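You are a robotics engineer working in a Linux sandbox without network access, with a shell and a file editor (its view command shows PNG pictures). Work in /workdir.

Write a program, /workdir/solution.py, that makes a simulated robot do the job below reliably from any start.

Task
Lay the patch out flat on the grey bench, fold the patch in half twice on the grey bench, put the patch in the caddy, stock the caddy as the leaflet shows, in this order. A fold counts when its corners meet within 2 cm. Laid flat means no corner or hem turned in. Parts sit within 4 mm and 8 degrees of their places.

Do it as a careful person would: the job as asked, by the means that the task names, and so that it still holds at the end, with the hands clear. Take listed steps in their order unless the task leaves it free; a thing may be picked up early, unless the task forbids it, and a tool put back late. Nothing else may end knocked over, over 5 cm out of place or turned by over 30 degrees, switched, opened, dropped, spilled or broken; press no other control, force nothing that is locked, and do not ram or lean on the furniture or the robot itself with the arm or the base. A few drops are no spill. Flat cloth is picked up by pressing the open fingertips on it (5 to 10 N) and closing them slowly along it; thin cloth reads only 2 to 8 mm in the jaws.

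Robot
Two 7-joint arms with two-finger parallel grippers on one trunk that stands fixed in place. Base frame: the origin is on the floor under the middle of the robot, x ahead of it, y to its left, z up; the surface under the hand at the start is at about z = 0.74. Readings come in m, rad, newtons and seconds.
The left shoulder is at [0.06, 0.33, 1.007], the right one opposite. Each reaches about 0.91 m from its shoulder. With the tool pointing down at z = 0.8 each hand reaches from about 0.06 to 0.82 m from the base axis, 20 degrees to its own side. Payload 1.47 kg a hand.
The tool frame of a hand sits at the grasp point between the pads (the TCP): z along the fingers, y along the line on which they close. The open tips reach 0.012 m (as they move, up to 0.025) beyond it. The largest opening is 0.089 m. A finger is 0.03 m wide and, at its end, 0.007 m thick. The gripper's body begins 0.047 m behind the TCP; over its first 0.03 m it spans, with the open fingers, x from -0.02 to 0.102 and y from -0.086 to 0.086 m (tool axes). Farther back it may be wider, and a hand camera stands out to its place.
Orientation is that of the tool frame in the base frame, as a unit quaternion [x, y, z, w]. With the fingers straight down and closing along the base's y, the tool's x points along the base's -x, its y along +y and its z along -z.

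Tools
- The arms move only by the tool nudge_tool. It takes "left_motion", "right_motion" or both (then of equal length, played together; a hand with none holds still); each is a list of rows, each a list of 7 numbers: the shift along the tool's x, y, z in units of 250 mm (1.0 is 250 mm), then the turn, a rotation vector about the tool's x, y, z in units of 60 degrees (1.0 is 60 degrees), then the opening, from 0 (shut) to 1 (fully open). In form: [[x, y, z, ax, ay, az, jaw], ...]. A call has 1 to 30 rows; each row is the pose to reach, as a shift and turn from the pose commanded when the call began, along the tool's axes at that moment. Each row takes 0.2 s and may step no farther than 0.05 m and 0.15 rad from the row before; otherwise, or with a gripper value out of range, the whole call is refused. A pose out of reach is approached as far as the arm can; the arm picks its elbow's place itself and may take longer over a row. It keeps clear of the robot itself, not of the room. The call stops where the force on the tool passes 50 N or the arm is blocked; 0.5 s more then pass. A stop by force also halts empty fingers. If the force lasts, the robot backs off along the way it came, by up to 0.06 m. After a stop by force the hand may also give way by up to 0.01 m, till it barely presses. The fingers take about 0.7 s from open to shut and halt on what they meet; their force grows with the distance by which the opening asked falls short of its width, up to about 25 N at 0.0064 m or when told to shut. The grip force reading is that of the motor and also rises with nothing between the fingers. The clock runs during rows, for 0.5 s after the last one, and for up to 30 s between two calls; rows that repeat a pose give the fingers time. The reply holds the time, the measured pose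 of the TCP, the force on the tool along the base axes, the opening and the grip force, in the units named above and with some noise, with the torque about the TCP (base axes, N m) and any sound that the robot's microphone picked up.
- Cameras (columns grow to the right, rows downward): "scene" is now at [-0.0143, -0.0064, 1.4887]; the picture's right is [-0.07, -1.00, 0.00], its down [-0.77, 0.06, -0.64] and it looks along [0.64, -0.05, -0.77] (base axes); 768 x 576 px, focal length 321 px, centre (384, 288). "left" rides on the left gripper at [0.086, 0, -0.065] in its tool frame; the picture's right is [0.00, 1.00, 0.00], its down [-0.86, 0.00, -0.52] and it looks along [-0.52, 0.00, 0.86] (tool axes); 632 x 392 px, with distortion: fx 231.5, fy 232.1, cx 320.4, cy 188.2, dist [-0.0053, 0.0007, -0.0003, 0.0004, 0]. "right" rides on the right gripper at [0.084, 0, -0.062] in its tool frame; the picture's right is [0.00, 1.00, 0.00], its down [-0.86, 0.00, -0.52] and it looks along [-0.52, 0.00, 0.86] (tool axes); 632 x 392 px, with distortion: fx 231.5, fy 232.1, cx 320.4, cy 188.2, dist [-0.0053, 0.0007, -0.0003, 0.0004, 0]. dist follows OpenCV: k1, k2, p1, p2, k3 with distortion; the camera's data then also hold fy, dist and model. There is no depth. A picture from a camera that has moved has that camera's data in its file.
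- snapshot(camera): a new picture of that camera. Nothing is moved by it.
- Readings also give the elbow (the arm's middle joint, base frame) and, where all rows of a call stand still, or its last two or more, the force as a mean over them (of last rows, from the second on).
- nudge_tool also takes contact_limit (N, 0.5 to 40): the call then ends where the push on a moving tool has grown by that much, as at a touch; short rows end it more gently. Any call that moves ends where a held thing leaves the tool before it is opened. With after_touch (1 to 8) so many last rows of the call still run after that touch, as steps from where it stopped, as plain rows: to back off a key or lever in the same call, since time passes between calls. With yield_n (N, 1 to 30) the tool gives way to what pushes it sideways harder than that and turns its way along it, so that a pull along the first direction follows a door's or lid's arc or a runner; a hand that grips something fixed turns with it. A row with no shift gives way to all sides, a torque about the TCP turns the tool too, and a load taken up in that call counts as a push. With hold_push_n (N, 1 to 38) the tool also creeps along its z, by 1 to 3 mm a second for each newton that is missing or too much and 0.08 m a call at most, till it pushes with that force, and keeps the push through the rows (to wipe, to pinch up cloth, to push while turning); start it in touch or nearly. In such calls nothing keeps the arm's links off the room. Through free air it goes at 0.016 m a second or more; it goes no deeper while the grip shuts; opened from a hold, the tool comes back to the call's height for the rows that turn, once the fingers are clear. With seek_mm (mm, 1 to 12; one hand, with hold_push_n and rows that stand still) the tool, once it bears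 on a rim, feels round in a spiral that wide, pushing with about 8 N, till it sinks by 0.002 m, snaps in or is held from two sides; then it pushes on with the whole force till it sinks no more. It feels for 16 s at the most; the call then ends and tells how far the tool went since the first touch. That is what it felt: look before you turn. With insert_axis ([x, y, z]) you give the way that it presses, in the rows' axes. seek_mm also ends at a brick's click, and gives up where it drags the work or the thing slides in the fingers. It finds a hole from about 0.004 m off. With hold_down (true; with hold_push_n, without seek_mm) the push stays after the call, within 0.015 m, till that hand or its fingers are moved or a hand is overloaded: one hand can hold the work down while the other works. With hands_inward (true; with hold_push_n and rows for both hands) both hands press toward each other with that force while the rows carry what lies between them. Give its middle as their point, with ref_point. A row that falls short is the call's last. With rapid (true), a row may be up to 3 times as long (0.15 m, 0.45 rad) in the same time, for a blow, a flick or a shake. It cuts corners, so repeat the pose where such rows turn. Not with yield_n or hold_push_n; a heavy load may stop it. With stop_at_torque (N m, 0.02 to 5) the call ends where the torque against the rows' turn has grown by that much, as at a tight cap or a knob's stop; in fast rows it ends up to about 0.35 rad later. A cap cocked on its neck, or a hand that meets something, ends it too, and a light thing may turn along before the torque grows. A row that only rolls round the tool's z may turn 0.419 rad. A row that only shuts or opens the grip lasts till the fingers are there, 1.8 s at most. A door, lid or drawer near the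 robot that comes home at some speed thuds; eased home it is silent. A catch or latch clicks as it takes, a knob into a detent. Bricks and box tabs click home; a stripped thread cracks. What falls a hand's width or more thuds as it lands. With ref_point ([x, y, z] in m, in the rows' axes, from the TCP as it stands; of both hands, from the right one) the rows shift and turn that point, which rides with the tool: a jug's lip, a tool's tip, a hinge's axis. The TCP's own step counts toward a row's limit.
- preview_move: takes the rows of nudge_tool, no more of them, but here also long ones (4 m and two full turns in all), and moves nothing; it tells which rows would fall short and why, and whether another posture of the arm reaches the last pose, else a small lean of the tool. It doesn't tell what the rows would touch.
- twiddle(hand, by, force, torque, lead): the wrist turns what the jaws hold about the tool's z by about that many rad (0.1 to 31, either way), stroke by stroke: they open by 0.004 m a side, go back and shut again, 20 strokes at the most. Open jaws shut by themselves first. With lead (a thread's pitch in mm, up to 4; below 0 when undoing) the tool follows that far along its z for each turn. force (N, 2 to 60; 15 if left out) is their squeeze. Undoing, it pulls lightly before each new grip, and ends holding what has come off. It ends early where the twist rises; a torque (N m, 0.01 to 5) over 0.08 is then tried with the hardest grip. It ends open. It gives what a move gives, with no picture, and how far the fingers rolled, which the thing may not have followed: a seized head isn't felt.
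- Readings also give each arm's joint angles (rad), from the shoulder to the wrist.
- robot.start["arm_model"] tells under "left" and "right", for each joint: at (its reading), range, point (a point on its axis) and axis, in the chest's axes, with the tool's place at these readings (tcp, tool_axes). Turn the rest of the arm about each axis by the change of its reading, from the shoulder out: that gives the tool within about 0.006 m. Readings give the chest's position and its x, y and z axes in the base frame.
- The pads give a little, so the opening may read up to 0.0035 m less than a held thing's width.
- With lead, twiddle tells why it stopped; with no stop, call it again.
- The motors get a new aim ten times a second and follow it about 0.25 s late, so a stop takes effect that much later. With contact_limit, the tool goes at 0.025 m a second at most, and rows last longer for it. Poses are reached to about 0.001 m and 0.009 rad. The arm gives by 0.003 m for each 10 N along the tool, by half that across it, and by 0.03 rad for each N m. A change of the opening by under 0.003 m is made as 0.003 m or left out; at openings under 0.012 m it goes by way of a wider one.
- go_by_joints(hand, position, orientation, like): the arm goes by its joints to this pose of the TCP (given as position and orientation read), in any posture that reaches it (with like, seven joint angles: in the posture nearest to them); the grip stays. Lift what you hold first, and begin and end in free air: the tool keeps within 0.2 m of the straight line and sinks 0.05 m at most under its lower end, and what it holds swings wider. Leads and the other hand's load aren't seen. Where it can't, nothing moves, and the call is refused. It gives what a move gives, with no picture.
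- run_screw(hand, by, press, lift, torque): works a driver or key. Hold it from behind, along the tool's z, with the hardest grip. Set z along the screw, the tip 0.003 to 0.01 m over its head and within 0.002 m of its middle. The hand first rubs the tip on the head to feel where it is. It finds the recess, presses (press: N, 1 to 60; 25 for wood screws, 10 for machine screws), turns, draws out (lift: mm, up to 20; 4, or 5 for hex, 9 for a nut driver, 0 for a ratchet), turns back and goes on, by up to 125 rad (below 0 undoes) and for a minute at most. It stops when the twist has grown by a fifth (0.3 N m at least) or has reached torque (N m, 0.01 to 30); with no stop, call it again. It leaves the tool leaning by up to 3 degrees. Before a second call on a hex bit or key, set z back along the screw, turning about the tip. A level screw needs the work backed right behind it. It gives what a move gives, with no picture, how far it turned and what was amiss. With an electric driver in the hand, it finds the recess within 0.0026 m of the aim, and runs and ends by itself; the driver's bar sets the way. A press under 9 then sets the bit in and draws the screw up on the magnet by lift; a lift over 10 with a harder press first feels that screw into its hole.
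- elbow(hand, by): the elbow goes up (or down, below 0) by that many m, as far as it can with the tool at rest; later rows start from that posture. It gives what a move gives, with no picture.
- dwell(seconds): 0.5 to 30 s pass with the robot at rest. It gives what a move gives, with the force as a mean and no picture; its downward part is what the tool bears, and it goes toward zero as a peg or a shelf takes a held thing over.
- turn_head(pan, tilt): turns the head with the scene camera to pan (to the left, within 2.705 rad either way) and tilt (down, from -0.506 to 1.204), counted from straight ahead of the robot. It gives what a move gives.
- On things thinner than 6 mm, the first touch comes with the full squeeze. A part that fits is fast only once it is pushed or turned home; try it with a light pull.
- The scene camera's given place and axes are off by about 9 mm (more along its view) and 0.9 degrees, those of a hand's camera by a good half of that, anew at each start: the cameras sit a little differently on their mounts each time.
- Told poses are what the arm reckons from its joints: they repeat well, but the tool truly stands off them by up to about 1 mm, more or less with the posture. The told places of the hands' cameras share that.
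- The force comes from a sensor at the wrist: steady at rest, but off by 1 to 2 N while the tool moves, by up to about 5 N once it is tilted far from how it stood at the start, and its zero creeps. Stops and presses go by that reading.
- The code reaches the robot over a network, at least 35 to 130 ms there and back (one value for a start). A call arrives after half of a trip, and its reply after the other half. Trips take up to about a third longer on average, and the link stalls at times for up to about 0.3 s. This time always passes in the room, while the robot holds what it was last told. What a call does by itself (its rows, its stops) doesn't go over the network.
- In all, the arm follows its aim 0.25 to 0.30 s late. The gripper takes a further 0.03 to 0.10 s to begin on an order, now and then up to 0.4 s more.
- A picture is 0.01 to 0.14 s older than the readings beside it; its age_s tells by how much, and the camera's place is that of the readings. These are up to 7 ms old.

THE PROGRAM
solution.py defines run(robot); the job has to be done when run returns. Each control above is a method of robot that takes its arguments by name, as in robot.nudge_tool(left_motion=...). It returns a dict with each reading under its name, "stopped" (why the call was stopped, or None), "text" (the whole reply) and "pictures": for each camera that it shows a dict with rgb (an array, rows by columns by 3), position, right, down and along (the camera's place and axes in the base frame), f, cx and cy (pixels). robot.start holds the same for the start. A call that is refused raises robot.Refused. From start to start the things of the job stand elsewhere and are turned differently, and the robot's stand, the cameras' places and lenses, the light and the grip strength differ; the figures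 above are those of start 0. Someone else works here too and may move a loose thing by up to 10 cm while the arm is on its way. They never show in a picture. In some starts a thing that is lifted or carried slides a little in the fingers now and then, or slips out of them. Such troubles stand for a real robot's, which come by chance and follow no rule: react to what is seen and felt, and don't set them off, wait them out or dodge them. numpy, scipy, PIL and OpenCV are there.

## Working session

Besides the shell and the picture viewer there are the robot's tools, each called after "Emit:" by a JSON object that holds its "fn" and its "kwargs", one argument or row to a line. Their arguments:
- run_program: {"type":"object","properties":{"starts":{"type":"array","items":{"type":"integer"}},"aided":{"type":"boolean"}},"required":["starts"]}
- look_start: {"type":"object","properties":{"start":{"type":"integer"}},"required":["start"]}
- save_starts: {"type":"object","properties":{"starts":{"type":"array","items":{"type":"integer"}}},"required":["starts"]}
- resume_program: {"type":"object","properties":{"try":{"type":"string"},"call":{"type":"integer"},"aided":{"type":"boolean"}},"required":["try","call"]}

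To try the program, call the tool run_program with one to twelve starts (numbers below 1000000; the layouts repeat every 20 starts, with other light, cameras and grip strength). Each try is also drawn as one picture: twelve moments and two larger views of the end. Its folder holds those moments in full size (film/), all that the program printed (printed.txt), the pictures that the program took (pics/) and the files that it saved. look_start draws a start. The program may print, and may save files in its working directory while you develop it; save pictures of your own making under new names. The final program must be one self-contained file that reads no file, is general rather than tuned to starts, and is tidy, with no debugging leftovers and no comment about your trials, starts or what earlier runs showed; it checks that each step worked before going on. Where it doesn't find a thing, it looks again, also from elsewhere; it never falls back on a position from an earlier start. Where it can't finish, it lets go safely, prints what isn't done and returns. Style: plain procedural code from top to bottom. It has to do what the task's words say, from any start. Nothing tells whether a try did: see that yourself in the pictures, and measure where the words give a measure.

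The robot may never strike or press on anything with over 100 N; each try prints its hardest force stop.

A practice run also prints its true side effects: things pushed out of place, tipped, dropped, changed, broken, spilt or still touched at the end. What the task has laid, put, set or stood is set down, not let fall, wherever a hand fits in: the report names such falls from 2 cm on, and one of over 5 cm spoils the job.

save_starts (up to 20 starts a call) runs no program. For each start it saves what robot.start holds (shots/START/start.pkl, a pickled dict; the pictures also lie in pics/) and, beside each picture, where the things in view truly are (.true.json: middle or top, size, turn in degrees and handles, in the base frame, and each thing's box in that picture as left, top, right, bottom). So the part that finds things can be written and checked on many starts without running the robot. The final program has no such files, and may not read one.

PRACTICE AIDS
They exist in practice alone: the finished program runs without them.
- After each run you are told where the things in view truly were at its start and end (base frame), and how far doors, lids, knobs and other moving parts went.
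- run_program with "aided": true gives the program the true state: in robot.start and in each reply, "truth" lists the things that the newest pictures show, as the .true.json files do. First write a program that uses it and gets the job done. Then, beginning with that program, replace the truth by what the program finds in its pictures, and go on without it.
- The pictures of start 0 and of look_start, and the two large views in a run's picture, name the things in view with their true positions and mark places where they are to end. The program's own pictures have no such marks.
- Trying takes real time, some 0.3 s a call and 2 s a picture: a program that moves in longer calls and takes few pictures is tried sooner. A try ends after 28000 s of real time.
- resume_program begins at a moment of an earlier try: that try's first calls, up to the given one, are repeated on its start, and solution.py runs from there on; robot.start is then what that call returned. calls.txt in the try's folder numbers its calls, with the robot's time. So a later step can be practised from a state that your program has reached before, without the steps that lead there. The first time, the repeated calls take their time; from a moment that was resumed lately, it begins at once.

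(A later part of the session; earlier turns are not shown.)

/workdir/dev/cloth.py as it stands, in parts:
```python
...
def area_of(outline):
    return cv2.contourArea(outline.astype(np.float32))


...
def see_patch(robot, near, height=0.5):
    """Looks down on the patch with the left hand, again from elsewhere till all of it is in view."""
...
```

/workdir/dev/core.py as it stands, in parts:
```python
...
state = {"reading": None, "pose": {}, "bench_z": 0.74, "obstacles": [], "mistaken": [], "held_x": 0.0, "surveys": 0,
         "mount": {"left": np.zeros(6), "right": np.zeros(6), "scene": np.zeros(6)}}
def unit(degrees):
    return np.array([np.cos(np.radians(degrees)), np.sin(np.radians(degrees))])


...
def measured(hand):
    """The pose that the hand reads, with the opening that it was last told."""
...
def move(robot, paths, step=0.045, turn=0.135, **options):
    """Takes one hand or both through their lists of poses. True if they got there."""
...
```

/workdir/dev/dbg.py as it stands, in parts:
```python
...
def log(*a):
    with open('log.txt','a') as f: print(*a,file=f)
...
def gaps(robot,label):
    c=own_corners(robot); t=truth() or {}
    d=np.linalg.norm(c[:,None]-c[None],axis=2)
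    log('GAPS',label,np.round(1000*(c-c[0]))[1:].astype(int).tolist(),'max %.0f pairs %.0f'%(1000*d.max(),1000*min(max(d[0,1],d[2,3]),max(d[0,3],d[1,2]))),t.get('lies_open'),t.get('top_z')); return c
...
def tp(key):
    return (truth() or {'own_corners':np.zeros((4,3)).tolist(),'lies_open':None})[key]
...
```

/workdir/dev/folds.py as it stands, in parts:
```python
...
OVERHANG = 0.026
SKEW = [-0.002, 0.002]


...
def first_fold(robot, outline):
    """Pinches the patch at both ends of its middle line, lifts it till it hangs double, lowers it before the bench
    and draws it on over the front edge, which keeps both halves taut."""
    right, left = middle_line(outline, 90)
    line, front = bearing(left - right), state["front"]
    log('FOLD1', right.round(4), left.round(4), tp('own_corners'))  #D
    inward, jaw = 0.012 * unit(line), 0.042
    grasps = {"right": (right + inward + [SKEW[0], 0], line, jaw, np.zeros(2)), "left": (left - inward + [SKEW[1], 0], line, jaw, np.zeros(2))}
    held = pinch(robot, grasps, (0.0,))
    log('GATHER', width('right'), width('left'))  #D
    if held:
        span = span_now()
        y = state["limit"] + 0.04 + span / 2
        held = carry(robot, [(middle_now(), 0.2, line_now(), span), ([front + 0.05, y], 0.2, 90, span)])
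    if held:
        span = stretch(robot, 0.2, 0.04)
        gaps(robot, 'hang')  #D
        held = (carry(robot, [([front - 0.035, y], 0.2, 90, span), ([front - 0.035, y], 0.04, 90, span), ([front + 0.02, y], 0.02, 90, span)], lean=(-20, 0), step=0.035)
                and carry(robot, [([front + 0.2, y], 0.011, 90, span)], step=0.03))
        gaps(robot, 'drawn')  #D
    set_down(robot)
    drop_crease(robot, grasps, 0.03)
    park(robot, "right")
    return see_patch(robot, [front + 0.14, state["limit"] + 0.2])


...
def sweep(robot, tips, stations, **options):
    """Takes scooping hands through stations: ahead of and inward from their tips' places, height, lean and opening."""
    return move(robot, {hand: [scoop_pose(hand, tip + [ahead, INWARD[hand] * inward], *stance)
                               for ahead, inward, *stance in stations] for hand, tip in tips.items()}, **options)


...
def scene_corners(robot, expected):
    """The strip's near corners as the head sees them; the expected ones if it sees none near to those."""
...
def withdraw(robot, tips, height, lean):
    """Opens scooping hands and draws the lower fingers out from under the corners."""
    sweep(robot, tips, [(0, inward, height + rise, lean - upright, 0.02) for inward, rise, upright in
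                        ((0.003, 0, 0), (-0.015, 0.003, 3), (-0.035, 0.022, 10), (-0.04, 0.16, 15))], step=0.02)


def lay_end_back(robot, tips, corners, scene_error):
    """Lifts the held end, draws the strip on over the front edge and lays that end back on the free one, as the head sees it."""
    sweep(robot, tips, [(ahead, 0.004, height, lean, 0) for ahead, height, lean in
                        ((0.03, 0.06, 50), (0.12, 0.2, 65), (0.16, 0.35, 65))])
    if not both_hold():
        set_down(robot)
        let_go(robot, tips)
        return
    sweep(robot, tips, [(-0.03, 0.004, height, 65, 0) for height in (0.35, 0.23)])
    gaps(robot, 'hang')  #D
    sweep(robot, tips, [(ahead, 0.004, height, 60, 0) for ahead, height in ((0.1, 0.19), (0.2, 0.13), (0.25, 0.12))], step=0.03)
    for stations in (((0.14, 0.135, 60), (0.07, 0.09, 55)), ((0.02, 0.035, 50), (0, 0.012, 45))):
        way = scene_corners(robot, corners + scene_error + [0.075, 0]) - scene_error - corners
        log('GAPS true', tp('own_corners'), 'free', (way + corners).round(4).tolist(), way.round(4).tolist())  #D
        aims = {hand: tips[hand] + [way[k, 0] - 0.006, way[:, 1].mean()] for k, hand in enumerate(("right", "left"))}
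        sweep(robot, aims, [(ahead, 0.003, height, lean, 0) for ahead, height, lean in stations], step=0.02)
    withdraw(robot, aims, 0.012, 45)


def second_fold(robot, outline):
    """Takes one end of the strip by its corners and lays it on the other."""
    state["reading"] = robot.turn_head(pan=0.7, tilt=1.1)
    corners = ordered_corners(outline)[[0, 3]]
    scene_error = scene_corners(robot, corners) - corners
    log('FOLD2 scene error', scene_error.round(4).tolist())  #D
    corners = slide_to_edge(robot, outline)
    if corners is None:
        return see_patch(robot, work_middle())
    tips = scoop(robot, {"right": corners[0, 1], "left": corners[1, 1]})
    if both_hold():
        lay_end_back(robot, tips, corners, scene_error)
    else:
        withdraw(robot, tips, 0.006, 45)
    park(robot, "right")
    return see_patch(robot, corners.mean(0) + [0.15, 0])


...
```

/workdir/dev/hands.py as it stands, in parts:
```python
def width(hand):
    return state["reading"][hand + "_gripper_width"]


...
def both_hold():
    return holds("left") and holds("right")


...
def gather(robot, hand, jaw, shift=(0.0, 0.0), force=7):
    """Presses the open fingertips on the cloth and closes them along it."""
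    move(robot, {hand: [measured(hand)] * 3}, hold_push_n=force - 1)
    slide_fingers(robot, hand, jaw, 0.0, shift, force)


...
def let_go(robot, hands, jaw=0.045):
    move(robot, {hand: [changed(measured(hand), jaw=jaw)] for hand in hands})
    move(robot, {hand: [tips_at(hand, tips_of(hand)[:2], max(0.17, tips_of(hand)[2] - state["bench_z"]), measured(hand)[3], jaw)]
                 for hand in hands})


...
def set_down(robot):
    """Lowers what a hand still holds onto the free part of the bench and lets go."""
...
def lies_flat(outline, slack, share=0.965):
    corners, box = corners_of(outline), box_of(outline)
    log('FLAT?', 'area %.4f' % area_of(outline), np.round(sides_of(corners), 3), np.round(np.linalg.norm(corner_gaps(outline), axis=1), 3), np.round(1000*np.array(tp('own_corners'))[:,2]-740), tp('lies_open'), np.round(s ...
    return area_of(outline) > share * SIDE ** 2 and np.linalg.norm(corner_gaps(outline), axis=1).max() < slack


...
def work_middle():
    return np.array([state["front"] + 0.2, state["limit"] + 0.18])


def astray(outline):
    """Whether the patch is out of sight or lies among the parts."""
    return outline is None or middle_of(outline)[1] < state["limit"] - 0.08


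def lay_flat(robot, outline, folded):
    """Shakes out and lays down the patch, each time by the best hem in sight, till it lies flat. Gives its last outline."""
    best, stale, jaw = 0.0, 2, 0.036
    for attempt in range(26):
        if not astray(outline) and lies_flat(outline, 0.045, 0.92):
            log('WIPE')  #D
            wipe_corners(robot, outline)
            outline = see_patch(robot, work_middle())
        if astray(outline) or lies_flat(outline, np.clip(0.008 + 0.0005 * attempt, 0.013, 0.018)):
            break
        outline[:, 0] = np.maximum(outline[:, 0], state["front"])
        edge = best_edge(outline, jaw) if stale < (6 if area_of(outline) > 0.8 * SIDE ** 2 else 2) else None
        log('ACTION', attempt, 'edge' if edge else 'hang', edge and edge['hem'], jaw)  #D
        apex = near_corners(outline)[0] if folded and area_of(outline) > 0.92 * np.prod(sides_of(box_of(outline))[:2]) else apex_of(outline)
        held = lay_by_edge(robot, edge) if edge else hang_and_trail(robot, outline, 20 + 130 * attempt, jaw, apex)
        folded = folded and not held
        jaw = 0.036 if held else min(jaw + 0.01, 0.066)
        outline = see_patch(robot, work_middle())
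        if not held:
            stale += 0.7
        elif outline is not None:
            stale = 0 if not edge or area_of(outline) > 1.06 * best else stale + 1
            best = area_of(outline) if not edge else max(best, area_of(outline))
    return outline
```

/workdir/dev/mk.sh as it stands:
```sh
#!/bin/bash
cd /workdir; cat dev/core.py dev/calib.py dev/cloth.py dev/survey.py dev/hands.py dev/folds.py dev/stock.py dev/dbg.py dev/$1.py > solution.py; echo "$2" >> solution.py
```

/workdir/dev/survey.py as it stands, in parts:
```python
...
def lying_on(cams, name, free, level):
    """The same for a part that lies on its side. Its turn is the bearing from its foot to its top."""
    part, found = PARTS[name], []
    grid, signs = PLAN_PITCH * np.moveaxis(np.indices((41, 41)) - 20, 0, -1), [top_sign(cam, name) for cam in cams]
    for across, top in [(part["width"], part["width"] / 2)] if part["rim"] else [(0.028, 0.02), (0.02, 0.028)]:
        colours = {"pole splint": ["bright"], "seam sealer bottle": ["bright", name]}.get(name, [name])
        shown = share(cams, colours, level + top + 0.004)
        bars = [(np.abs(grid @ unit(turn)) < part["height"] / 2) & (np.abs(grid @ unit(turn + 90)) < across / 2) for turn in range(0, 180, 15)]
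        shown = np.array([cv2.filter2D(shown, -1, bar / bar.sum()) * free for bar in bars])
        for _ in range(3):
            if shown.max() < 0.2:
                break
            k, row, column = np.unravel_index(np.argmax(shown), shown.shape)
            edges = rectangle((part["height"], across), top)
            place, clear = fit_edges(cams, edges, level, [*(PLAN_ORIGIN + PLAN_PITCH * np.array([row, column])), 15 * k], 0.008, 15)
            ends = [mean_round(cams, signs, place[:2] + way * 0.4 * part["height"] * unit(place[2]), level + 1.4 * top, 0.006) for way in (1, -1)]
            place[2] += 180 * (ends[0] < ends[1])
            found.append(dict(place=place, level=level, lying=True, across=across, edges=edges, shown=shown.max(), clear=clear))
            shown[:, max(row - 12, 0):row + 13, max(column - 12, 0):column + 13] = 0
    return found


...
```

```bash
cd /workdir/dev; cp folds.py folds_053.py; cp hands.py hands_053.py; python3 - <<'E'
import re
s=open('folds.py').read()
s=s.replace("SKEW = [-0.002, 0.002]\n","")
s=s.replace('''    inward, jaw = 0.012 * unit(line), 0.042
    grasps = {"right": (right + inward + [SKEW[0], 0], line, jaw, np.zeros(2)), "left": (left - inward + [SKEW[1], 0], line, jaw, np.zeros(2))}
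''','''    inward, jaw = 0.012 * unit(line), 0.042
    grasps = {hand: (xy + [0.001, 0], line, jaw, np.zeros(2)) for hand, xy in (("right", right + inward), ("left", left - inward))}
''')
a=s.index('def lay_end_back'); b=s.index('def second_fold')
s=s[:a]+'''def lay_end_back(robot, tips, corners, scene_error):
    """Lifts the held end, draws the strip on over the front edge and lays that end back on the free one, as the head
    sees it. The hands roll with the hanging strip, so that its two layers don't shift on each other."""
    sweep(robot, tips, [(ahead, 0.004, height, lean, 0, roll) for ahead, height, lean, roll in
                        ((0.03, 0.06, 50, 10), (0.12, 0.2, 65, 45), (0.16, 0.35, 65, 60))])
    if not both_hold():
        set_down(robot)
        let_go(robot, tips)
        return
    sweep(robot, tips, [(-0.03, 0.004, height, 65, 0, 60) for height in (0.35, 0.23)])
    gaps(robot, 'hang')  #D
    sweep(robot, tips, [(ahead, 0.004, height, 60, 0, 60) for ahead, height in ((0.1, 0.19), (0.2, 0.13), (0.25, 0.12))], step=0.03)
    for stations in (((0.14, 0.135, 60, 30), (0.07, 0.09, 55, 0)), ((0.02, 0.035, 50, 0), (0, 0.012, 45, 0))):
        way = scene_corners(robot, corners + scene_error + [0.075, 0]) - scene_error - corners
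        log('GAPS true', tp('own_corners'), 'free', (way + corners).round(4).tolist(), way.round(4).tolist())  #D
        aims = {hand: tips[hand] + [way[k, 0] - 0.0045, way[:, 1].mean()] for k, hand in enumerate(("right", "left"))}
        sweep(robot, aims, [(ahead, 0.003, height, lean, 0, roll) for ahead, height, lean, roll in stations], step=0.02)
    withdraw(robot, aims, 0.012, 45)


'''+s[b:]
s=s.replace('''    if both_hold():
        lay_end_back''','''    if both_hold() and max(width("left"), width("right")) < 0.006:
        lay_end_back''')
s=s.replace('"""Takes scooping hands through stations: ahead of and inward from their tips\' places, height, lean and opening."""','"""Takes scooping hands through stations: ahead of and inward from their tips\' places, height, lean, opening, roll."""')
open('folds.py','w').write(s)
s=open('hands.py').read()
s=s.replace('''    move(robot, {hand: [measured(hand)] * 3}, hold_push_n=force - 1)
    slide_fingers''','''    for _ in range(3):
        move(robot, {hand: [measured(hand)] * 3}, hold_push_n=force - 1)
        if state["reading"][hand + "_force"][2] > 1.8:
            break
    slide_fingers''')
s=s.replace('''    best, stale, jaw = 0.0, 2, 0.036
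''','''    best, stale, wipes, jaw = 0.0, 2, 0, 0.036
''')
s=s.replace('''            outline = see_patch(robot, work_middle())
        if astray(outline) or lies_flat(outline, np.clip(0.008 + 0.0005 * attempt, 0.013, 0.018)):''','''            outline, wipes = see_patch(robot, work_middle()), wipes + 1
        if astray(outline) or lies_flat(outline, np.clip(0.009 + 0.002 * wipes, 0.013, 0.019)):''')
s=s.replace("area_of(outline) > 0.92 * np.prod","area_of(outline) > 0.88 * np.prod")
open('hands.py','w').write(s)
E
diff folds_053.py folds.py | head -70; diff hands_053.py hands.py; grep -n "0.001" folds_052.py | head
```

```text
3d2
< SKEW = [-0.002, 0.002]
21c20
<     grasps = {"right": (right + inward + [SKEW[0], 0], line, jaw, np.zeros(2)), "left": (left - inward + [SKEW[1], 0], line, jaw, np.zeros(2))}
---
>     grasps = {hand: (xy + [0.001, 0], line, jaw, np.zeros(2)) for hand, xy in (("right", right + inward), ("left", left - inward))}
61c60
<     """Takes scooping hands through stations: ahead of and inward from their tips' places, height, lean and opening."""
---
>     """Takes scooping hands through stations: ahead of and inward from their tips' places, height, lean, opening, roll."""
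126,128c125,128
<     """Lifts the held end, draws the strip on over the front edge and lays that end back on the free one, as the head sees it."""
<     sweep(robot, tips, [(ahead, 0.004, height, lean, 0) for ahead, height, lean in
<                         ((0.03, 0.06, 50), (0.12, 0.2, 65), (0.16, 0.35, 65))])
---
>     """Lifts the held end, draws the strip on over the front edge and lays that end back on the free one, as the head
>     sees it. The hands roll with the hanging strip, so that its two layers don't shift on each other."""
>     sweep(robot, tips, [(ahead, 0.004, height, lean, 0, roll) for ahead, height, lean, roll in
>                         ((0.03, 0.06, 50, 10), (0.12, 0.2, 65, 45), (0.16, 0.35, 65, 60))])
133c133
<     sweep(robot, tips, [(-0.03, 0.004, height, 65, 0) for height in (0.35, 0.23)])
---
>     sweep(robot, tips, [(-0.03, 0.004, height, 65, 0, 60) for height in (0.35, 0.23)])
135,136c135,136
<     sweep(robot, tips, [(ahead, 0.004, height, 60, 0) for ahead, height in ((0.1, 0.19), (0.2, 0.13), (0.25, 0.12))], step=0.03)
<     for stations in (((0.14, 0.135, 60), (0.07, 0.09, 55)), ((0.02, 0.035, 50), (0, 0.012, 45))):
---
>     sweep(robot, tips, [(ahead, 0.004, height, 60, 0, 60) for ahead, height in ((0.1, 0.19), (0.2, 0.13), (0.25, 0.12))], step=0.03)
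>     for stations in (((0.14, 0.135, 60, 30), (0.07, 0.09, 55, 0)), ((0.02, 0.035, 50, 0), (0, 0.012, 45, 0))):
139,140c139,140
<         aims = {hand: tips[hand] + [way[k, 0] - 0.006, way[:, 1].mean()] for k, hand in enumerate(("right", "left"))}
<         sweep(robot, aims, [(ahead, 0.003, height, lean, 0) for ahead, height, lean in stations], step=0.02)
---
>         aims = {hand: tips[hand] + [way[k, 0] - 0.0045, way[:, 1].mean()] for k, hand in enumerate(("right", "left"))}
>         sweep(robot, aims, [(ahead, 0.003, height, lean, 0, roll) for ahead, height, lean, roll in stations], step=0.02)
154c154
<     if both_hold():
---
>     if both_hold() and max(width("left"), width("right")) < 0.006:
51c51,54
<     move(robot, {hand: [measured(hand)] * 3}, hold_push_n=force - 1)
---
>     for _ in range(3):
>         move(robot, {hand: [measured(hand)] * 3}, hold_push_n=force - 1)
>         if state["reading"][hand + "_force"][2] > 1.8:
>             break
306c309
<     best, stale, jaw = 0.0, 2, 0.036
---
>     best, stale, wipes, jaw = 0.0, 2, 0, 0.036
311,312c314,315
<             outline = see_patch(robot, work_middle())
<         if astray(outline) or lies_flat(outline, np.clip(0.008 + 0.0005 * attempt, 0.013, 0.018)):
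---
>             outline, wipes = see_patch(robot, work_middle()), wipes + 1
>         if astray(outline) or lies_flat(outline, np.clip(0.009 + 0.002 * wipes, 0.013, 0.019)):
317c320
<         apex = near_corners(outline)[0] if folded and area_of(outline) > 0.92 * np.prod(sides_of(box_of(outline))[:2]) else apex_of(outline)
---
>         apex = near_corners(outline)[0] if folded and area_of(outline) > 0.88 * np.prod(sides_of(box_of(outline))[:2]) else apex_of(outline)
20:    grasps = {"right": (right + inward + [0.001, 0], line, jaw, np.zeros(2)), "left": (left - inward + [0.001, 0], line, jaw, np.zeros(2))}
80:    return np.array([outline[outline @ way < (outline @ way).min() + 0.001].mean(0) for way in (unit(45), unit(-45))])
```

```bash
cd /workdir; head -20 runs/052_start163/calls.txt; ls runs/052_start163 | head -20
```

```text
1 4.6 s go_by_joints
2 8.5 s go_by_joints
3 10.9 s nudge_tool
4 11.0 s snapshot
5 14.4 s nudge_tool
6 14.4 s snapshot
7 18.1 s nudge_tool
8 18.1 s snapshot
9 23.5 s nudge_tool
10 23.6 s snapshot
11 28.0 s nudge_tool
12 28.0 s snapshot
13 31.6 s nudge_tool
14 31.7 s snapshot
15 33.1 s nudge_tool
16 36.1 s go_by_joints
17 38.3 s nudge_tool
18 38.3 s snapshot
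19 42.3 s nudge_tool
20 42.4 s snapshot
calls.txt
film
film.png
k001_calL.pkl
k002_calL.pkl
k003_calL.pkl
k004_calL.pkl
k005_calL.pkl
k006_calL.pkl
k007_calR.pkl
k008_calR.pkl
k009_calR.pkl
k010_calR.pkl
k011_calR.pkl
k012_calR.pkl
k013_see.pkl
k014_see.pkl
k015_see.pkl
k016_see.pkl
k017_see.pkl
```

```bash
cd /workdir; dev/mk.sh main "
_run=run
def run(robot):
    CAP[0]=4000
    _run(robot)
    for t in state['truth'] or []:
        if 'tilt' in t: log('FINAL',t['name'],t['centre'],t['tilt'])
    if time.time()-_T0<2900 and np.random.default_rng(int(1e4*abs(robot.start['left_position'][0]))).random()<0.4:
        log('STAGE fetchtest')
        state['obstacles']=[(seat_of(n),PARTS[n]['width']/2,PARTS[n]['height']+.006) for n in PARTS]
        o=find_patch(robot,look_round(robot)); shape('FETCHED',o); gaps(robot,'fetched')
"; python3 -c "import ast;ast.parse(open('solution.py').read())"; python3 -m pyflakes solution.py 2>&1 | head
```

```text
python3.13: No module named pyflakes
```

Emit:
{"fn": "run_program", "kwargs": {
  "starts": [200,201,202,204,205,206,209,210,214,215,216,219],
  "aided": true
}}

```text
start 200: the program ran to its end; ended at 789 s after 394 calls; force stops 0; side effects: none; picture: runs/054_start200/film.png
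truly, at the start (base frame, m): patch middle [0.494, 0.177, 0.756], its own corners [[0.485, 0.185, 0.741], [0.413, 0.145, 0.766], [0.468, 0.237, 0.756], [0.613, 0.271, 0.742]], 25% lying open; grey bench top [0.675, -0.05, 0.74], turned -90.0 degrees; caddy top [0.493, -0.38, 0.746], turned -90.0 degrees; eyelet tin middle [0.5, -0.199, 0.76], turned 160.0 degrees; needle case middle [0.546, 0.004, 0.771], turned 176.0 degrees; twine spool middle [0.394, -0.042, 0.768], turned -51.0 degrees; beeswax block middle [0.393, 0.045, 0.761], turned 118.0 degrees; pole splint middle [0.388, -0.172, 0.773], turned -68.0 degrees; seam sealer bottle middle [0.526, -0.126, 0.775], turned -56.0 degrees; patch tape roll middle [0.643, -0.086, 0.755], turned -87.0 degrees; caddy middle [0.525, -0.38, 0.762], turned -90.0 degrees; leaflet middle [0.917, -0.248, 0.873], turned -89.0 degrees
truly, at the end (base frame, m): patch middle [0.496, -0.392, 0.75], its own corners [[0.418, -0.469, 0.748], [0.42, -0.475, 0.747], [0.42, -0.468, 0.752], [0.42, -0.468, 0.75]], 27% lying open; grey bench top [0.675, -0.05, 0.74], turned -90.0 degrees; caddy top [0.493, -0.38, 0.746], turned -90.0 degrees; eyelet tin middle [0.639, -0.271, 0.766], turned 164.0 degrees; needle case middle [0.638, -0.308, 0.777], turned 173.0 degrees; twine spool middle [0.638, -0.342, 0.774], turned -51.0 degrees; beeswax block middle [0.639, -0.375, 0.767], turned 90.0 degrees; pole splint middle [0.639, -0.404, 0.779], turned -63.0 degrees; seam sealer bottle middle [0.639, -0.435, 0.781], turned -60.0 degrees; patch tape roll middle [0.638, -0.482, 0.779], turned -90.0 degrees; caddy middle [0.525, -0.38, 0.762], turned -90.0 degrees

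start 201: the program ran to its end; ended at 1076 s after 543 calls; force stops 0; side effects: none; picture: runs/054_start201/film.png
truly, at the start (base frame, m): patch middle [0.472, 0.204, 0.758], its own corners [[0.459, 0.22, 0.741], [0.395, 0.153, 0.761], [0.431, 0.243, 0.76], [0.558, 0.289, 0.741]], 24% lying open; grey bench top [0.625, -0.1, 0.74], turned -90.0 degrees; caddy top [0.443, -0.43, 0.746], turned -90.0 degrees; eyelet tin middle [0.288, -0.298, 0.76], turned -111.0 degrees; needle case middle [0.478, -0.045, 0.771], turned 81.0 degrees; twine spool middle [0.316, -0.188, 0.768], turned 140.0 degrees; beeswax block middle [0.519, -0.195, 0.761], turned -178.0 degrees; pole splint middle [0.464, -0.13, 0.773], turned -53.0 degrees; seam sealer bottle middle [0.651, -0.198, 0.775], turned -32.0 degrees; patch tape roll middle [0.427, -0.191, 0.755], turned -143.0 degrees; caddy middle [0.475, -0.43, 0.762], turned -90.0 degrees; leaflet middle [0.804, -0.177, 0.873], turned -85.0 degrees
truly, at the end (base frame, m): patch middle [0.442, -0.436, 0.75], its own corners [[0.37, -0.517, 0.747], [0.37, -0.515, 0.749], [0.37, -0.519, 0.75], [0.375, -0.518, 0.754]], 26% lying open; grey bench top [0.625, -0.1, 0.74], turned -90.0 degrees; caddy top [0.443, -0.43, 0.746], turned -90.0 degrees; eyelet tin middle [0.589, -0.321, 0.766], turned -149.0 degrees; needle case middle [0.588, -0.358, 0.777], turned 77.0 degrees; twine spool middle [0.589, -0.391, 0.774], turned 81.0 degrees; beeswax block middle [0.589, -0.426, 0.767], turned 90.0 degrees; pole splint middle [0.588, -0.455, 0.779], turned -51.0 degrees; patch tape roll middle [0.588, -0.531, 0.779], turned -144.0 degrees; caddy middle [0.475, -0.43, 0.762], turned -90.0 degrees

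start 202: the program ran to its end; ended at 968 s after 514 calls; force stops 0; side effects: none; picture: runs/054_start202/film.png
truly, at the start (base frame, m): patch middle [0.409, 0.189, 0.759], its own corners [[0.412, 0.188, 0.741], [0.367, 0.093, 0.781], [0.359, 0.221, 0.793], [0.435, 0.341, 0.741]], 24% lying open; grey bench top [0.625, -0.15, 0.74], turned -90.0 degrees; caddy top [0.443, -0.48, 0.746], turned -90.0 degrees; eyelet tin middle [0.328, -0.207, 0.76], turned -159.0 degrees; needle case middle [0.495, -0.084, 0.771], turned -53.0 degrees; twine spool middle [0.558, -0.225, 0.768], turned -32.0 degrees; beeswax block middle [0.48, -0.22, 0.761], turned 9.0 degrees; pole splint middle [0.462, -0.304, 0.773], turned -68.0 degrees; seam sealer bottle middle [0.567, -0.276, 0.775], turned -97.0 degrees; patch tape roll middle [0.65, -0.251, 0.755], turned -7.0 degrees; caddy middle [0.475, -0.48, 0.762], turned -90.0 degrees; leaflet middle [0.807, -0.241, 0.873], turned -85.0 degrees
truly, at the end (base frame, m): patch middle [0.39, 0.242, 0.76], its own corners [[0.333, 0.175, 0.741], [0.334, 0.243, 0.741], [0.335, 0.253, 0.741], [0.351, 0.262, 0.741]], 16% lying open; grey bench top [0.625, -0.15, 0.74], turned -90.0 degrees; caddy top [0.443, -0.477, 0.746], turned -91.0 degrees; eyelet tin middle [0.591, -0.37, 0.766], turned 146.0 degrees; needle case middle [0.591, -0.406, 0.777], turned -53.0 degrees; twine spool middle [0.59, -0.442, 0.774], turned -34.0 degrees; beeswax block middle [0.589, -0.475, 0.767], turned -90.0 degrees; pole splint middle [0.589, -0.504, 0.779], turned -73.0 degrees; seam sealer bottle middle [0.59, -0.535, 0.781], turned -94.0 degrees; patch tape roll middle [0.588, -0.581, 0.779], turned -6.0 degrees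; caddy middle [0.475, -0.478, 0.762], turned -91.0 degrees

start 204: the program ran to its end; ended at 822 s after 432 calls; force stops 0; side effects: none; picture: runs/054_start204/film.png
truly, at the start (base frame, m): patch middle [0.528, 0.185, 0.758], its own corners [[0.528, 0.189, 0.741], [0.459, 0.133, 0.754], [0.498, 0.233, 0.784], [0.603, 0.302, 0.741]], 23% lying open; grey bench top [0.625, -0.05, 0.74], turned -90.0 degrees; caddy top [0.443, -0.38, 0.746], turned -90.0 degrees; eyelet tin middle [0.691, -0.098, 0.76], turned 45.0 degrees; needle case middle [0.619, -0.052, 0.771], turned -26.0 degrees; twine spool middle [0.584, 0.004, 0.768], turned -85.0 degrees; beeswax block middle [0.433, -0.172, 0.761], turned 9.0 degrees; pole splint middle [0.511, -0.221, 0.773], turned -88.0 degrees; seam sealer bottle middle [0.305, -0.095, 0.775], turned -106.0 degrees; patch tape roll middle [0.631, -0.184, 0.755], turned 83.0 degrees; caddy middle [0.475, -0.38, 0.762], turned -90.0 degrees
truly, at the end (base frame, m): patch middle [0.389, 0.248, 0.76], its own corners [[0.307, 0.218, 0.741], [0.318, 0.214, 0.741], [0.305, 0.225, 0.741], [0.331, 0.252, 0.741]], 16% lying open; grey bench top [0.625, -0.05, 0.74], turned -90.0 degrees; caddy top [0.441, -0.38, 0.746], turned -91.0 degrees; eyelet tin middle [0.589, -0.273, 0.766], turned 44.0 degrees; needle case middle [0.588, -0.311, 0.777], turned -23.0 degrees; twine spool middle [0.588, -0.345, 0.774], turned -88.0 degrees; beeswax block middle [0.587, -0.378, 0.767], turned -92.0 degrees; pole splint middle [0.586, -0.408, 0.779], turned -92.0 degrees; seam sealer bottle middle [0.586, -0.439, 0.781], turned 179.0 degrees; patch tape roll middle [0.585, -0.485, 0.779], turned 78.0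 degrees; caddy middle [0.473, -0.38, 0.762], turned -91.0 degrees

start 205: the program ran to its end; ended at 693 s after 368 calls; force stops 0; side effects: none; picture: runs/054_start205/film.png
truly, at the start (base frame, m): patch middle [0.474, 0.249, 0.758], its own corners [[0.485, 0.244, 0.741], [0.433, 0.161, 0.766], [0.427, 0.28, 0.783], [0.509, 0.396, 0.741]], 24% lying open; grey bench top [0.575, -0.05, 0.74], turned -90.0 degrees; caddy top [0.393, -0.38, 0.746], turned -90.0 degrees; eyelet tin middle [0.485, -0.13, 0.76], turned -136.0 degrees; needle case middle [0.415, -0.004, 0.771], turned -67.0 degrees; twine spool middle [0.328, -0.158, 0.768], turned -150.0 degrees; beeswax block middle [0.412, -0.133, 0.761], turned 103.0 degrees; pole splint middle [0.433, -0.189, 0.773], turned -63.0 degrees; seam sealer bottle middle [0.323, -0.024, 0.775], turned 53.0 degrees; patch tape roll middle [0.485, -0.016, 0.755], turned 147.0 degrees; caddy middle [0.425, -0.38, 0.762], turned -90.0 degrees; leaflet middle [0.747, -0.183, 0.873], turned -95.0 degrees
truly, at the end (base frame, m): patch middle [0.389, -0.39, 0.75], its own corners [[0.314, -0.469, 0.747], [0.308, -0.465, 0.751], [0.314, -0.466, 0.753], [0.315, -0.465, 0.757]], 27% lying open; grey bench top [0.575, -0.05, 0.74], turned -90.0 degrees; caddy top [0.393, -0.38, 0.746], turned -90.0 degrees; eyelet tin middle [0.539, -0.272, 0.766], turned -132.0 degrees; needle case middle [0.539, -0.307, 0.777], turned -70.0 degrees; twine spool middle [0.539, -0.341, 0.774], turned 148.0 degrees; beeswax block middle [0.539, -0.376, 0.767], turned 90.0 degrees; pole splint middle [0.539, -0.405, 0.779], turned -63.0 degrees; seam sealer bottle middle [0.54, -0.436, 0.781], turned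 54.0 degrees; patch tape roll middle [0.539, -0.482, 0.779], turned 151.0 degrees; caddy middle [0.425, -0.38, 0.762], turned -90.0 degrees

start 206: the program ran to its end; ended at 680 s after 354 calls; force stops 0; side effects: none; picture: runs/054_start206/film.png
truly, at the start (base frame, m): patch middle [0.402, 0.377, 0.758], its own corners [[0.411, 0.371, 0.741], [0.358, 0.282, 0.761], [0.35, 0.399, 0.791], [0.475, 0.485, 0.741]], 24% lying open; grey bench top [0.575, 0.05, 0.74], turned -90.0 degrees; caddy top [0.393, -0.28, 0.746], turned -90.0 degrees; eyelet tin middle [0.24, -0.136, 0.76], turned 0.0 degrees; needle case middle [0.37, -0.034, 0.771], turned 168.0 degrees; twine spool middle [0.42, -0.054, 0.768], turned -62.0 degrees; beeswax block middle [0.535, -0.014, 0.761], turned -37.0 degrees; pole splint middle [0.313, -0.109, 0.773], turned -93.0 degrees; seam sealer bottle middle [0.26, -0.08, 0.775], turned 42.0 degrees; patch tape roll middle [0.352, 0.079, 0.755], turned 28.0 degrees; caddy middle [0.425, -0.28, 0.762], turned -90.0 degrees; leaflet middle [0.796, -0.137, 0.873], turned -84.0 degrees
truly, at the end (base frame, m): patch middle [0.389, -0.285, 0.75], its own corners [[0.318, -0.368, 0.751], [0.318, -0.37, 0.747], [0.32, -0.366, 0.755], [0.315, -0.366, 0.755]], 26% lying open; grey bench top [0.575, 0.05, 0.74], turned -90.0 degrees; caddy top [0.396, -0.274, 0.746], turned -91.0 degrees; eyelet tin middle [0.545, -0.168, 0.766], turned -128.0 degrees; needle case middle [0.544, -0.204, 0.777], turned 124.0 degrees; twine spool middle [0.543, -0.239, 0.774], turned -58.0 degrees; beeswax block middle [0.543, -0.272, 0.767], turned -91.0 degrees; pole splint middle [0.542, -0.301, 0.779], turned -165.0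 degrees; seam sealer bottle middle [0.541, -0.332, 0.781], turned -40.0 degrees; patch tape roll middle [0.54, -0.378, 0.779], turned 22.0 degrees; caddy middle [0.428, -0.275, 0.762], turned -91.0 degrees

start 209: the program ran to its end; ended at 700 s after 390 calls; force stops 0; side effects: none; picture: runs/054_start209/film.png
truly, at the start (base frame, m): patch middle [0.406, 0.264, 0.759], its own corners [[0.398, 0.271, 0.741], [0.368, 0.184, 0.755], [0.359, 0.314, 0.773], [0.428, 0.409, 0.741]], 24% lying open; grey bench top [0.625, -0.05, 0.74], turned -90.0 degrees; caddy top [0.443, -0.38, 0.746], turned -90.0 degrees; eyelet tin middle [0.615, -0.056, 0.76], turned 145.0 degrees; needle case middle [0.42, 0.043, 0.771], turned 37.0 degrees; twine spool middle [0.404, -0.031, 0.768], turned -22.0 degrees; beeswax block middle [0.299, -0.21, 0.761], turned 158.0 degrees; pole splint middle [0.357, -0.161, 0.773], turned -117.0 degrees; seam sealer bottle middle [0.433, -0.173, 0.775], turned 110.0 degrees; patch tape roll middle [0.517, -0.201, 0.755], turned 145.0 degrees; caddy middle [0.475, -0.38, 0.762], turned -90.0 degrees
truly, at the end (base frame, m): patch middle [0.388, 0.29, 0.76], its own corners [[0.316, 0.256, 0.741], [0.346, 0.293, 0.741], [0.315, 0.238, 0.741], [0.327, 0.267, 0.747]], 18% lying open; grey bench top [0.625, -0.05, 0.74], turned -90.0 degrees; caddy top [0.443, -0.38, 0.746], turned -90.0 degrees; eyelet tin middle [0.589, -0.271, 0.766], turned 148.0 degrees; needle case middle [0.589, -0.308, 0.777], turned 41.0 degrees; twine spool middle [0.588, -0.342, 0.774], turned -23.0 degrees; beeswax block middle [0.588, -0.375, 0.767], turned 90.0 degrees; pole splint middle [0.588, -0.405, 0.779], turned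 -177.0 degrees; seam sealer bottle middle [0.588, -0.435, 0.781], turned 107.0 degrees; patch tape roll middle [0.588, -0.483, 0.779], turned 149.0 degrees; caddy middle [0.475, -0.38, 0.762], turned -90.0 degrees

start 210: the program ran to its end; ended at 808 s after 417 calls; force stops 0; side effects: none; picture: runs/054_start210/film.png
truly, at the start (base frame, m): patch middle [0.415, 0.323, 0.758], its own corners [[0.404, 0.336, 0.741], [0.317, 0.285, 0.766], [0.402, 0.394, 0.76], [0.538, 0.355, 0.741]], 23% lying open; grey bench top [0.575, 0.0, 0.74], turned -90.0 degrees; caddy top [0.393, -0.33, 0.746], turned -90.0 degrees; eyelet tin middle [0.541, -0.13, 0.76], turned -81.0 degrees; needle case middle [0.345, -0.145, 0.771], turned 88.0 degrees; twine spool middle [0.302, -0.061, 0.768], turned -129.0 degrees; beeswax block middle [0.446, -0.097, 0.761], turned -58.0 degrees; pole splint middle [0.414, -0.142, 0.773], turned -107.0 degrees; seam sealer bottle middle [0.248, -0.213, 0.775], turned 86.0 degrees; patch tape roll middle [0.442, 0.073, 0.755], turned -167.0 degrees; caddy middle [0.425, -0.33, 0.762], turned -90.0 degrees; leaflet middle [0.797, -0.225, 0.873], turned -85.0 degrees
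truly, at the end (base frame, m): patch middle [0.396, -0.344, 0.75], its own corners [[0.317, -0.42, 0.75], [0.322, -0.421, 0.756], [0.319, -0.421, 0.755], [0.32, -0.42, 0.751]], 26% lying open; grey bench top [0.575, 0.0, 0.74], turned -90.0 degrees; caddy top [0.393, -0.33, 0.746], turned -90.0 degrees; eyelet tin middle [0.539, -0.22, 0.766], turned -84.0 degrees; needle case middle [0.539, -0.258, 0.777], turned 25.0 degrees; twine spool middle [0.539, -0.292, 0.774], turned -126.0 degrees; beeswax block middle [0.539, -0.326, 0.767], turned -90.0 degrees; pole splint middle [0.539, -0.354, 0.779], turned -104.0 degrees; seam sealer bottle middle [0.539, -0.385, 0.781], turned 22.0 degrees; patch tape roll middle [0.539, -0.432, 0.779], turned -164.0 degrees; caddy middle [0.425, -0.33, 0.762], turned -90.0 degrees

start 214: the program ran to its end; ended at 1356 s after 676 calls; force stops 0; side effects: none; picture: runs/054_start214/film.png
truly, at the start (base frame, m): patch middle [0.551, 0.197, 0.76], its own corners [[0.537, 0.212, 0.741], [0.488, 0.137, 0.754], [0.534, 0.246, 0.792], [0.615, 0.328, 0.742]], 23% lying open; grey bench top [0.675, -0.05, 0.74], turned -90.0 degrees; caddy top [0.493, -0.38, 0.746], turned -90.0 degrees; eyelet tin middle [0.665, -0.077, 0.76], turned -92.0 degrees; needle case middle [0.357, -0.083, 0.771], turned -55.0 degrees; twine spool middle [0.5, -0.194, 0.768], turned -145.0 degrees; beeswax block middle [0.483, -0.123, 0.761], turned -34.0 degrees; pole splint middle [0.406, -0.197, 0.773], turned -108.0 degrees; seam sealer bottle middle [0.405, -0.043, 0.775], turned 86.0 degrees; patch tape roll middle [0.594, -0.073, 0.755], turned -169.0 degrees; caddy middle [0.525, -0.38, 0.762], turned -90.0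 degrees
truly, at the end (base frame, m): patch middle [0.513, 0.292, 0.743], its own corners [[0.351, 0.223, 0.741], [0.353, 0.223, 0.748], [0.665, 0.205, 0.755], [0.66, 0.21, 0.75]], 50% lying open; grey bench top [0.675, -0.05, 0.74], turned -90.0 degrees; caddy top [0.493, -0.38, 0.746], turned -90.0 degrees; eyelet tin middle [0.665, -0.077, 0.76], turned -92.0 degrees; needle case middle [0.357, -0.083, 0.771], turned -55.0 degrees; twine spool middle [0.5, -0.194, 0.768], turned -145.0 degrees; beeswax block middle [0.483, -0.123, 0.761], turned -34.0 degrees; pole splint middle [0.406, -0.197, 0.773], turned -108.0 degrees; seam sealer bottle middle [0.405, -0.043, 0.775], turned 86.0 degrees; patch tape roll middle [0.594, -0.073, 0.755], turned -169.0 degrees; caddy middle [0.525, -0.38, 0.762], turned -90.0 degrees
Stopped by: time cap
Not done: the patch does not lie folded twice in the caddy.
Not done: these parts are not in their seats: eyelet tin, needle case, twine spool, beeswax block, pole splint, seam sealer bottle, patch tape roll

start 215: the program ran to its end; ended at 1452 s after 712 calls; force stops 0; side effects: none; picture: runs/054_start215/film.png
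truly, at the start (base frame, m): patch middle [0.435, 0.308, 0.756], its own corners [[0.423, 0.312, 0.741], [0.374, 0.236, 0.745], [0.407, 0.377, 0.761], [0.5, 0.443, 0.741]], 25% lying open; grey bench top [0.575, -0.05, 0.74], turned -90.0 degrees; caddy top [0.393, -0.38, 0.746], turned -90.0 degrees; eyelet tin middle [0.535, -0.107, 0.76], turned -13.0 degrees; needle case middle [0.405, -0.035, 0.771], turned 114.0 degrees; twine spool middle [0.271, -0.088, 0.768], turned 7.0 degrees; beeswax block middle [0.352, 0.025, 0.761], turned -43.0 degrees; pole splint middle [0.414, -0.08, 0.773], turned -71.0 degrees; seam sealer bottle middle [0.486, 0.025, 0.775], turned -8.0 degrees; patch tape roll middle [0.538, -0.199, 0.755], turned -33.0 degrees; leaflet middle [0.726, -0.319, 0.873], turned -79.0 degrees; caddy middle [0.425, -0.38, 0.762], turned -90.0 degrees
truly, at the end (base frame, m): patch middle [0.35, 0.402, 0.75], its own corners [[0.222, 0.457, 0.757], [0.276, 0.451, 0.762], [0.363, 0.261, 0.741], [0.381, 0.271, 0.744]], 30% lying open; grey bench top [0.575, -0.05, 0.74], turned -90.0 degrees; caddy top [0.393, -0.38, 0.746], turned -90.0 degrees; eyelet tin middle [0.535, -0.107, 0.76], turned -13.0 degrees; needle case middle [0.405, -0.035, 0.771], turned 114.0 degrees; twine spool middle [0.271, -0.088, 0.768], turned 7.0 degrees; beeswax block middle [0.352, 0.025, 0.761], turned -43.0 degrees; pole splint middle [0.414, -0.08, 0.773], turned -71.0 degrees; seam sealer bottle middle [0.486, 0.025, 0.775], turned -8.0 degrees; patch tape roll middle [0.538, -0.199, 0.755], turned -33.0 degrees; caddy middle [0.425, -0.38, 0.762], turned -90.0 degrees
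Stopped by: time cap
Not done: the patch does not lie folded twice in the caddy.
Not done: these parts are not in their seats: eyelet tin, needle case, twine spool, beeswax block, pole splint, seam sealer bottle, patch tape roll

start 216: the program ran to its end; ended at 758 s after 412 calls; force stops 0; side effects: none; picture: runs/054_start216/film.png
truly, at the start (base frame, m): patch middle [0.47, 0.207, 0.758], its own corners [[0.459, 0.217, 0.741], [0.411, 0.141, 0.752], [0.433, 0.258, 0.758], [0.534, 0.342, 0.741]], 24% lying open; grey bench top [0.625, -0.15, 0.74], turned -90.0 degrees; caddy top [0.443, -0.48, 0.746], turned -90.0 degrees; eyelet tin middle [0.555, -0.276, 0.76], turned -36.0 degrees; needle case middle [0.381, -0.243, 0.771], turned -18.0 degrees; twine spool middle [0.42, -0.147, 0.768], turned 122.0 degrees; beeswax block middle [0.459, -0.257, 0.761], turned -141.0 degrees; pole splint middle [0.496, -0.181, 0.773], turned -119.0 degrees; seam sealer bottle middle [0.363, -0.186, 0.775], turned -18.0 degrees; patch tape roll middle [0.547, -0.116, 0.755], turned -18.0 degrees; caddy middle [0.475, -0.48, 0.762], turned -90.0 degrees
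truly, at the end (base frame, m): patch middle [0.4, 0.252, 0.759], its own corners [[0.366, 0.272, 0.741], [0.369, 0.262, 0.741], [0.364, 0.207, 0.741], [0.366, 0.23, 0.741]], 16% lying open; grey bench top [0.625, -0.15, 0.74], turned -90.0 degrees; caddy top [0.442, -0.479, 0.746], turned -90.0 degrees; eyelet tin middle [0.587, -0.37, 0.766], turned -32.0 degrees; needle case middle [0.587, -0.407, 0.777], turned -63.0 degrees; twine spool middle [0.587, -0.44, 0.774], turned 125.0 degrees; beeswax block middle [0.587, -0.474, 0.767], turned -90.0 degrees; pole splint middle [0.587, -0.503, 0.779], turned -118.0 degrees; seam sealer bottle middle [0.587, -0.535, 0.781], turned -74.0 degrees; patch tape roll middle [0.587, -0.58, 0.779], turned -22.0 degrees; caddy middle [0.474, -0.479, 0.762], turned -90.0 degrees

start 219: the program ran to its end; ended at 899 s after 464 calls; force stops 0; side effects: none; picture: runs/054_start219/film.png
truly, at the start (base frame, m): patch middle [0.55, 0.169, 0.756], its own corners [[0.544, 0.165, 0.741], [0.519, 0.061, 0.75], [0.537, 0.226, 0.778], [0.67, 0.255, 0.741]], 27% lying open; grey bench top [0.675, -0.1, 0.74], turned -90.0 degrees; caddy top [0.493, -0.43, 0.746], turned -90.0 degrees; eyelet tin middle [0.633, -0.022, 0.76], turned -160.0 degrees; needle case middle [0.573, -0.191, 0.771], turned 123.0 degrees; twine spool middle [0.662, -0.234, 0.768], turned -35.0 degrees; beeswax block middle [0.56, -0.124, 0.761], turned 160.0 degrees; pole splint middle [0.454, -0.17, 0.773], turned -127.0 degrees; seam sealer bottle middle [0.391, -0.164, 0.775], turned -56.0 degrees; patch tape roll middle [0.706, -0.121, 0.755], turned -110.0 degrees; caddy middle [0.525, -0.43, 0.762], turned -90.0 degrees
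truly, at the end (base frame, m): patch middle [0.491, -0.44, 0.75], its own corners [[0.42, -0.525, 0.747], [0.419, -0.519, 0.756], [0.421, -0.523, 0.756], [0.425, -0.522, 0.758]], 26% lying open; grey bench top [0.675, -0.1, 0.74], turned -90.0 degrees; caddy top [0.493, -0.43, 0.746], turned -90.0 degrees; eyelet tin middle [0.639, -0.322, 0.766], turned -159.0 degrees; needle case middle [0.639, -0.358, 0.777], turned 128.0 degrees; twine spool middle [0.639, -0.391, 0.774], turned -34.0 degrees; beeswax block middle [0.638, -0.425, 0.767], turned 90.0 degrees; pole splint middle [0.639, -0.455, 0.779], turned -129.0 degrees; seam sealer bottle middle [0.64, -0.486, 0.781], turned -53.0 degrees; caddy middle [0.525, -0.43, 0.762], turned -90.0 degrees
```

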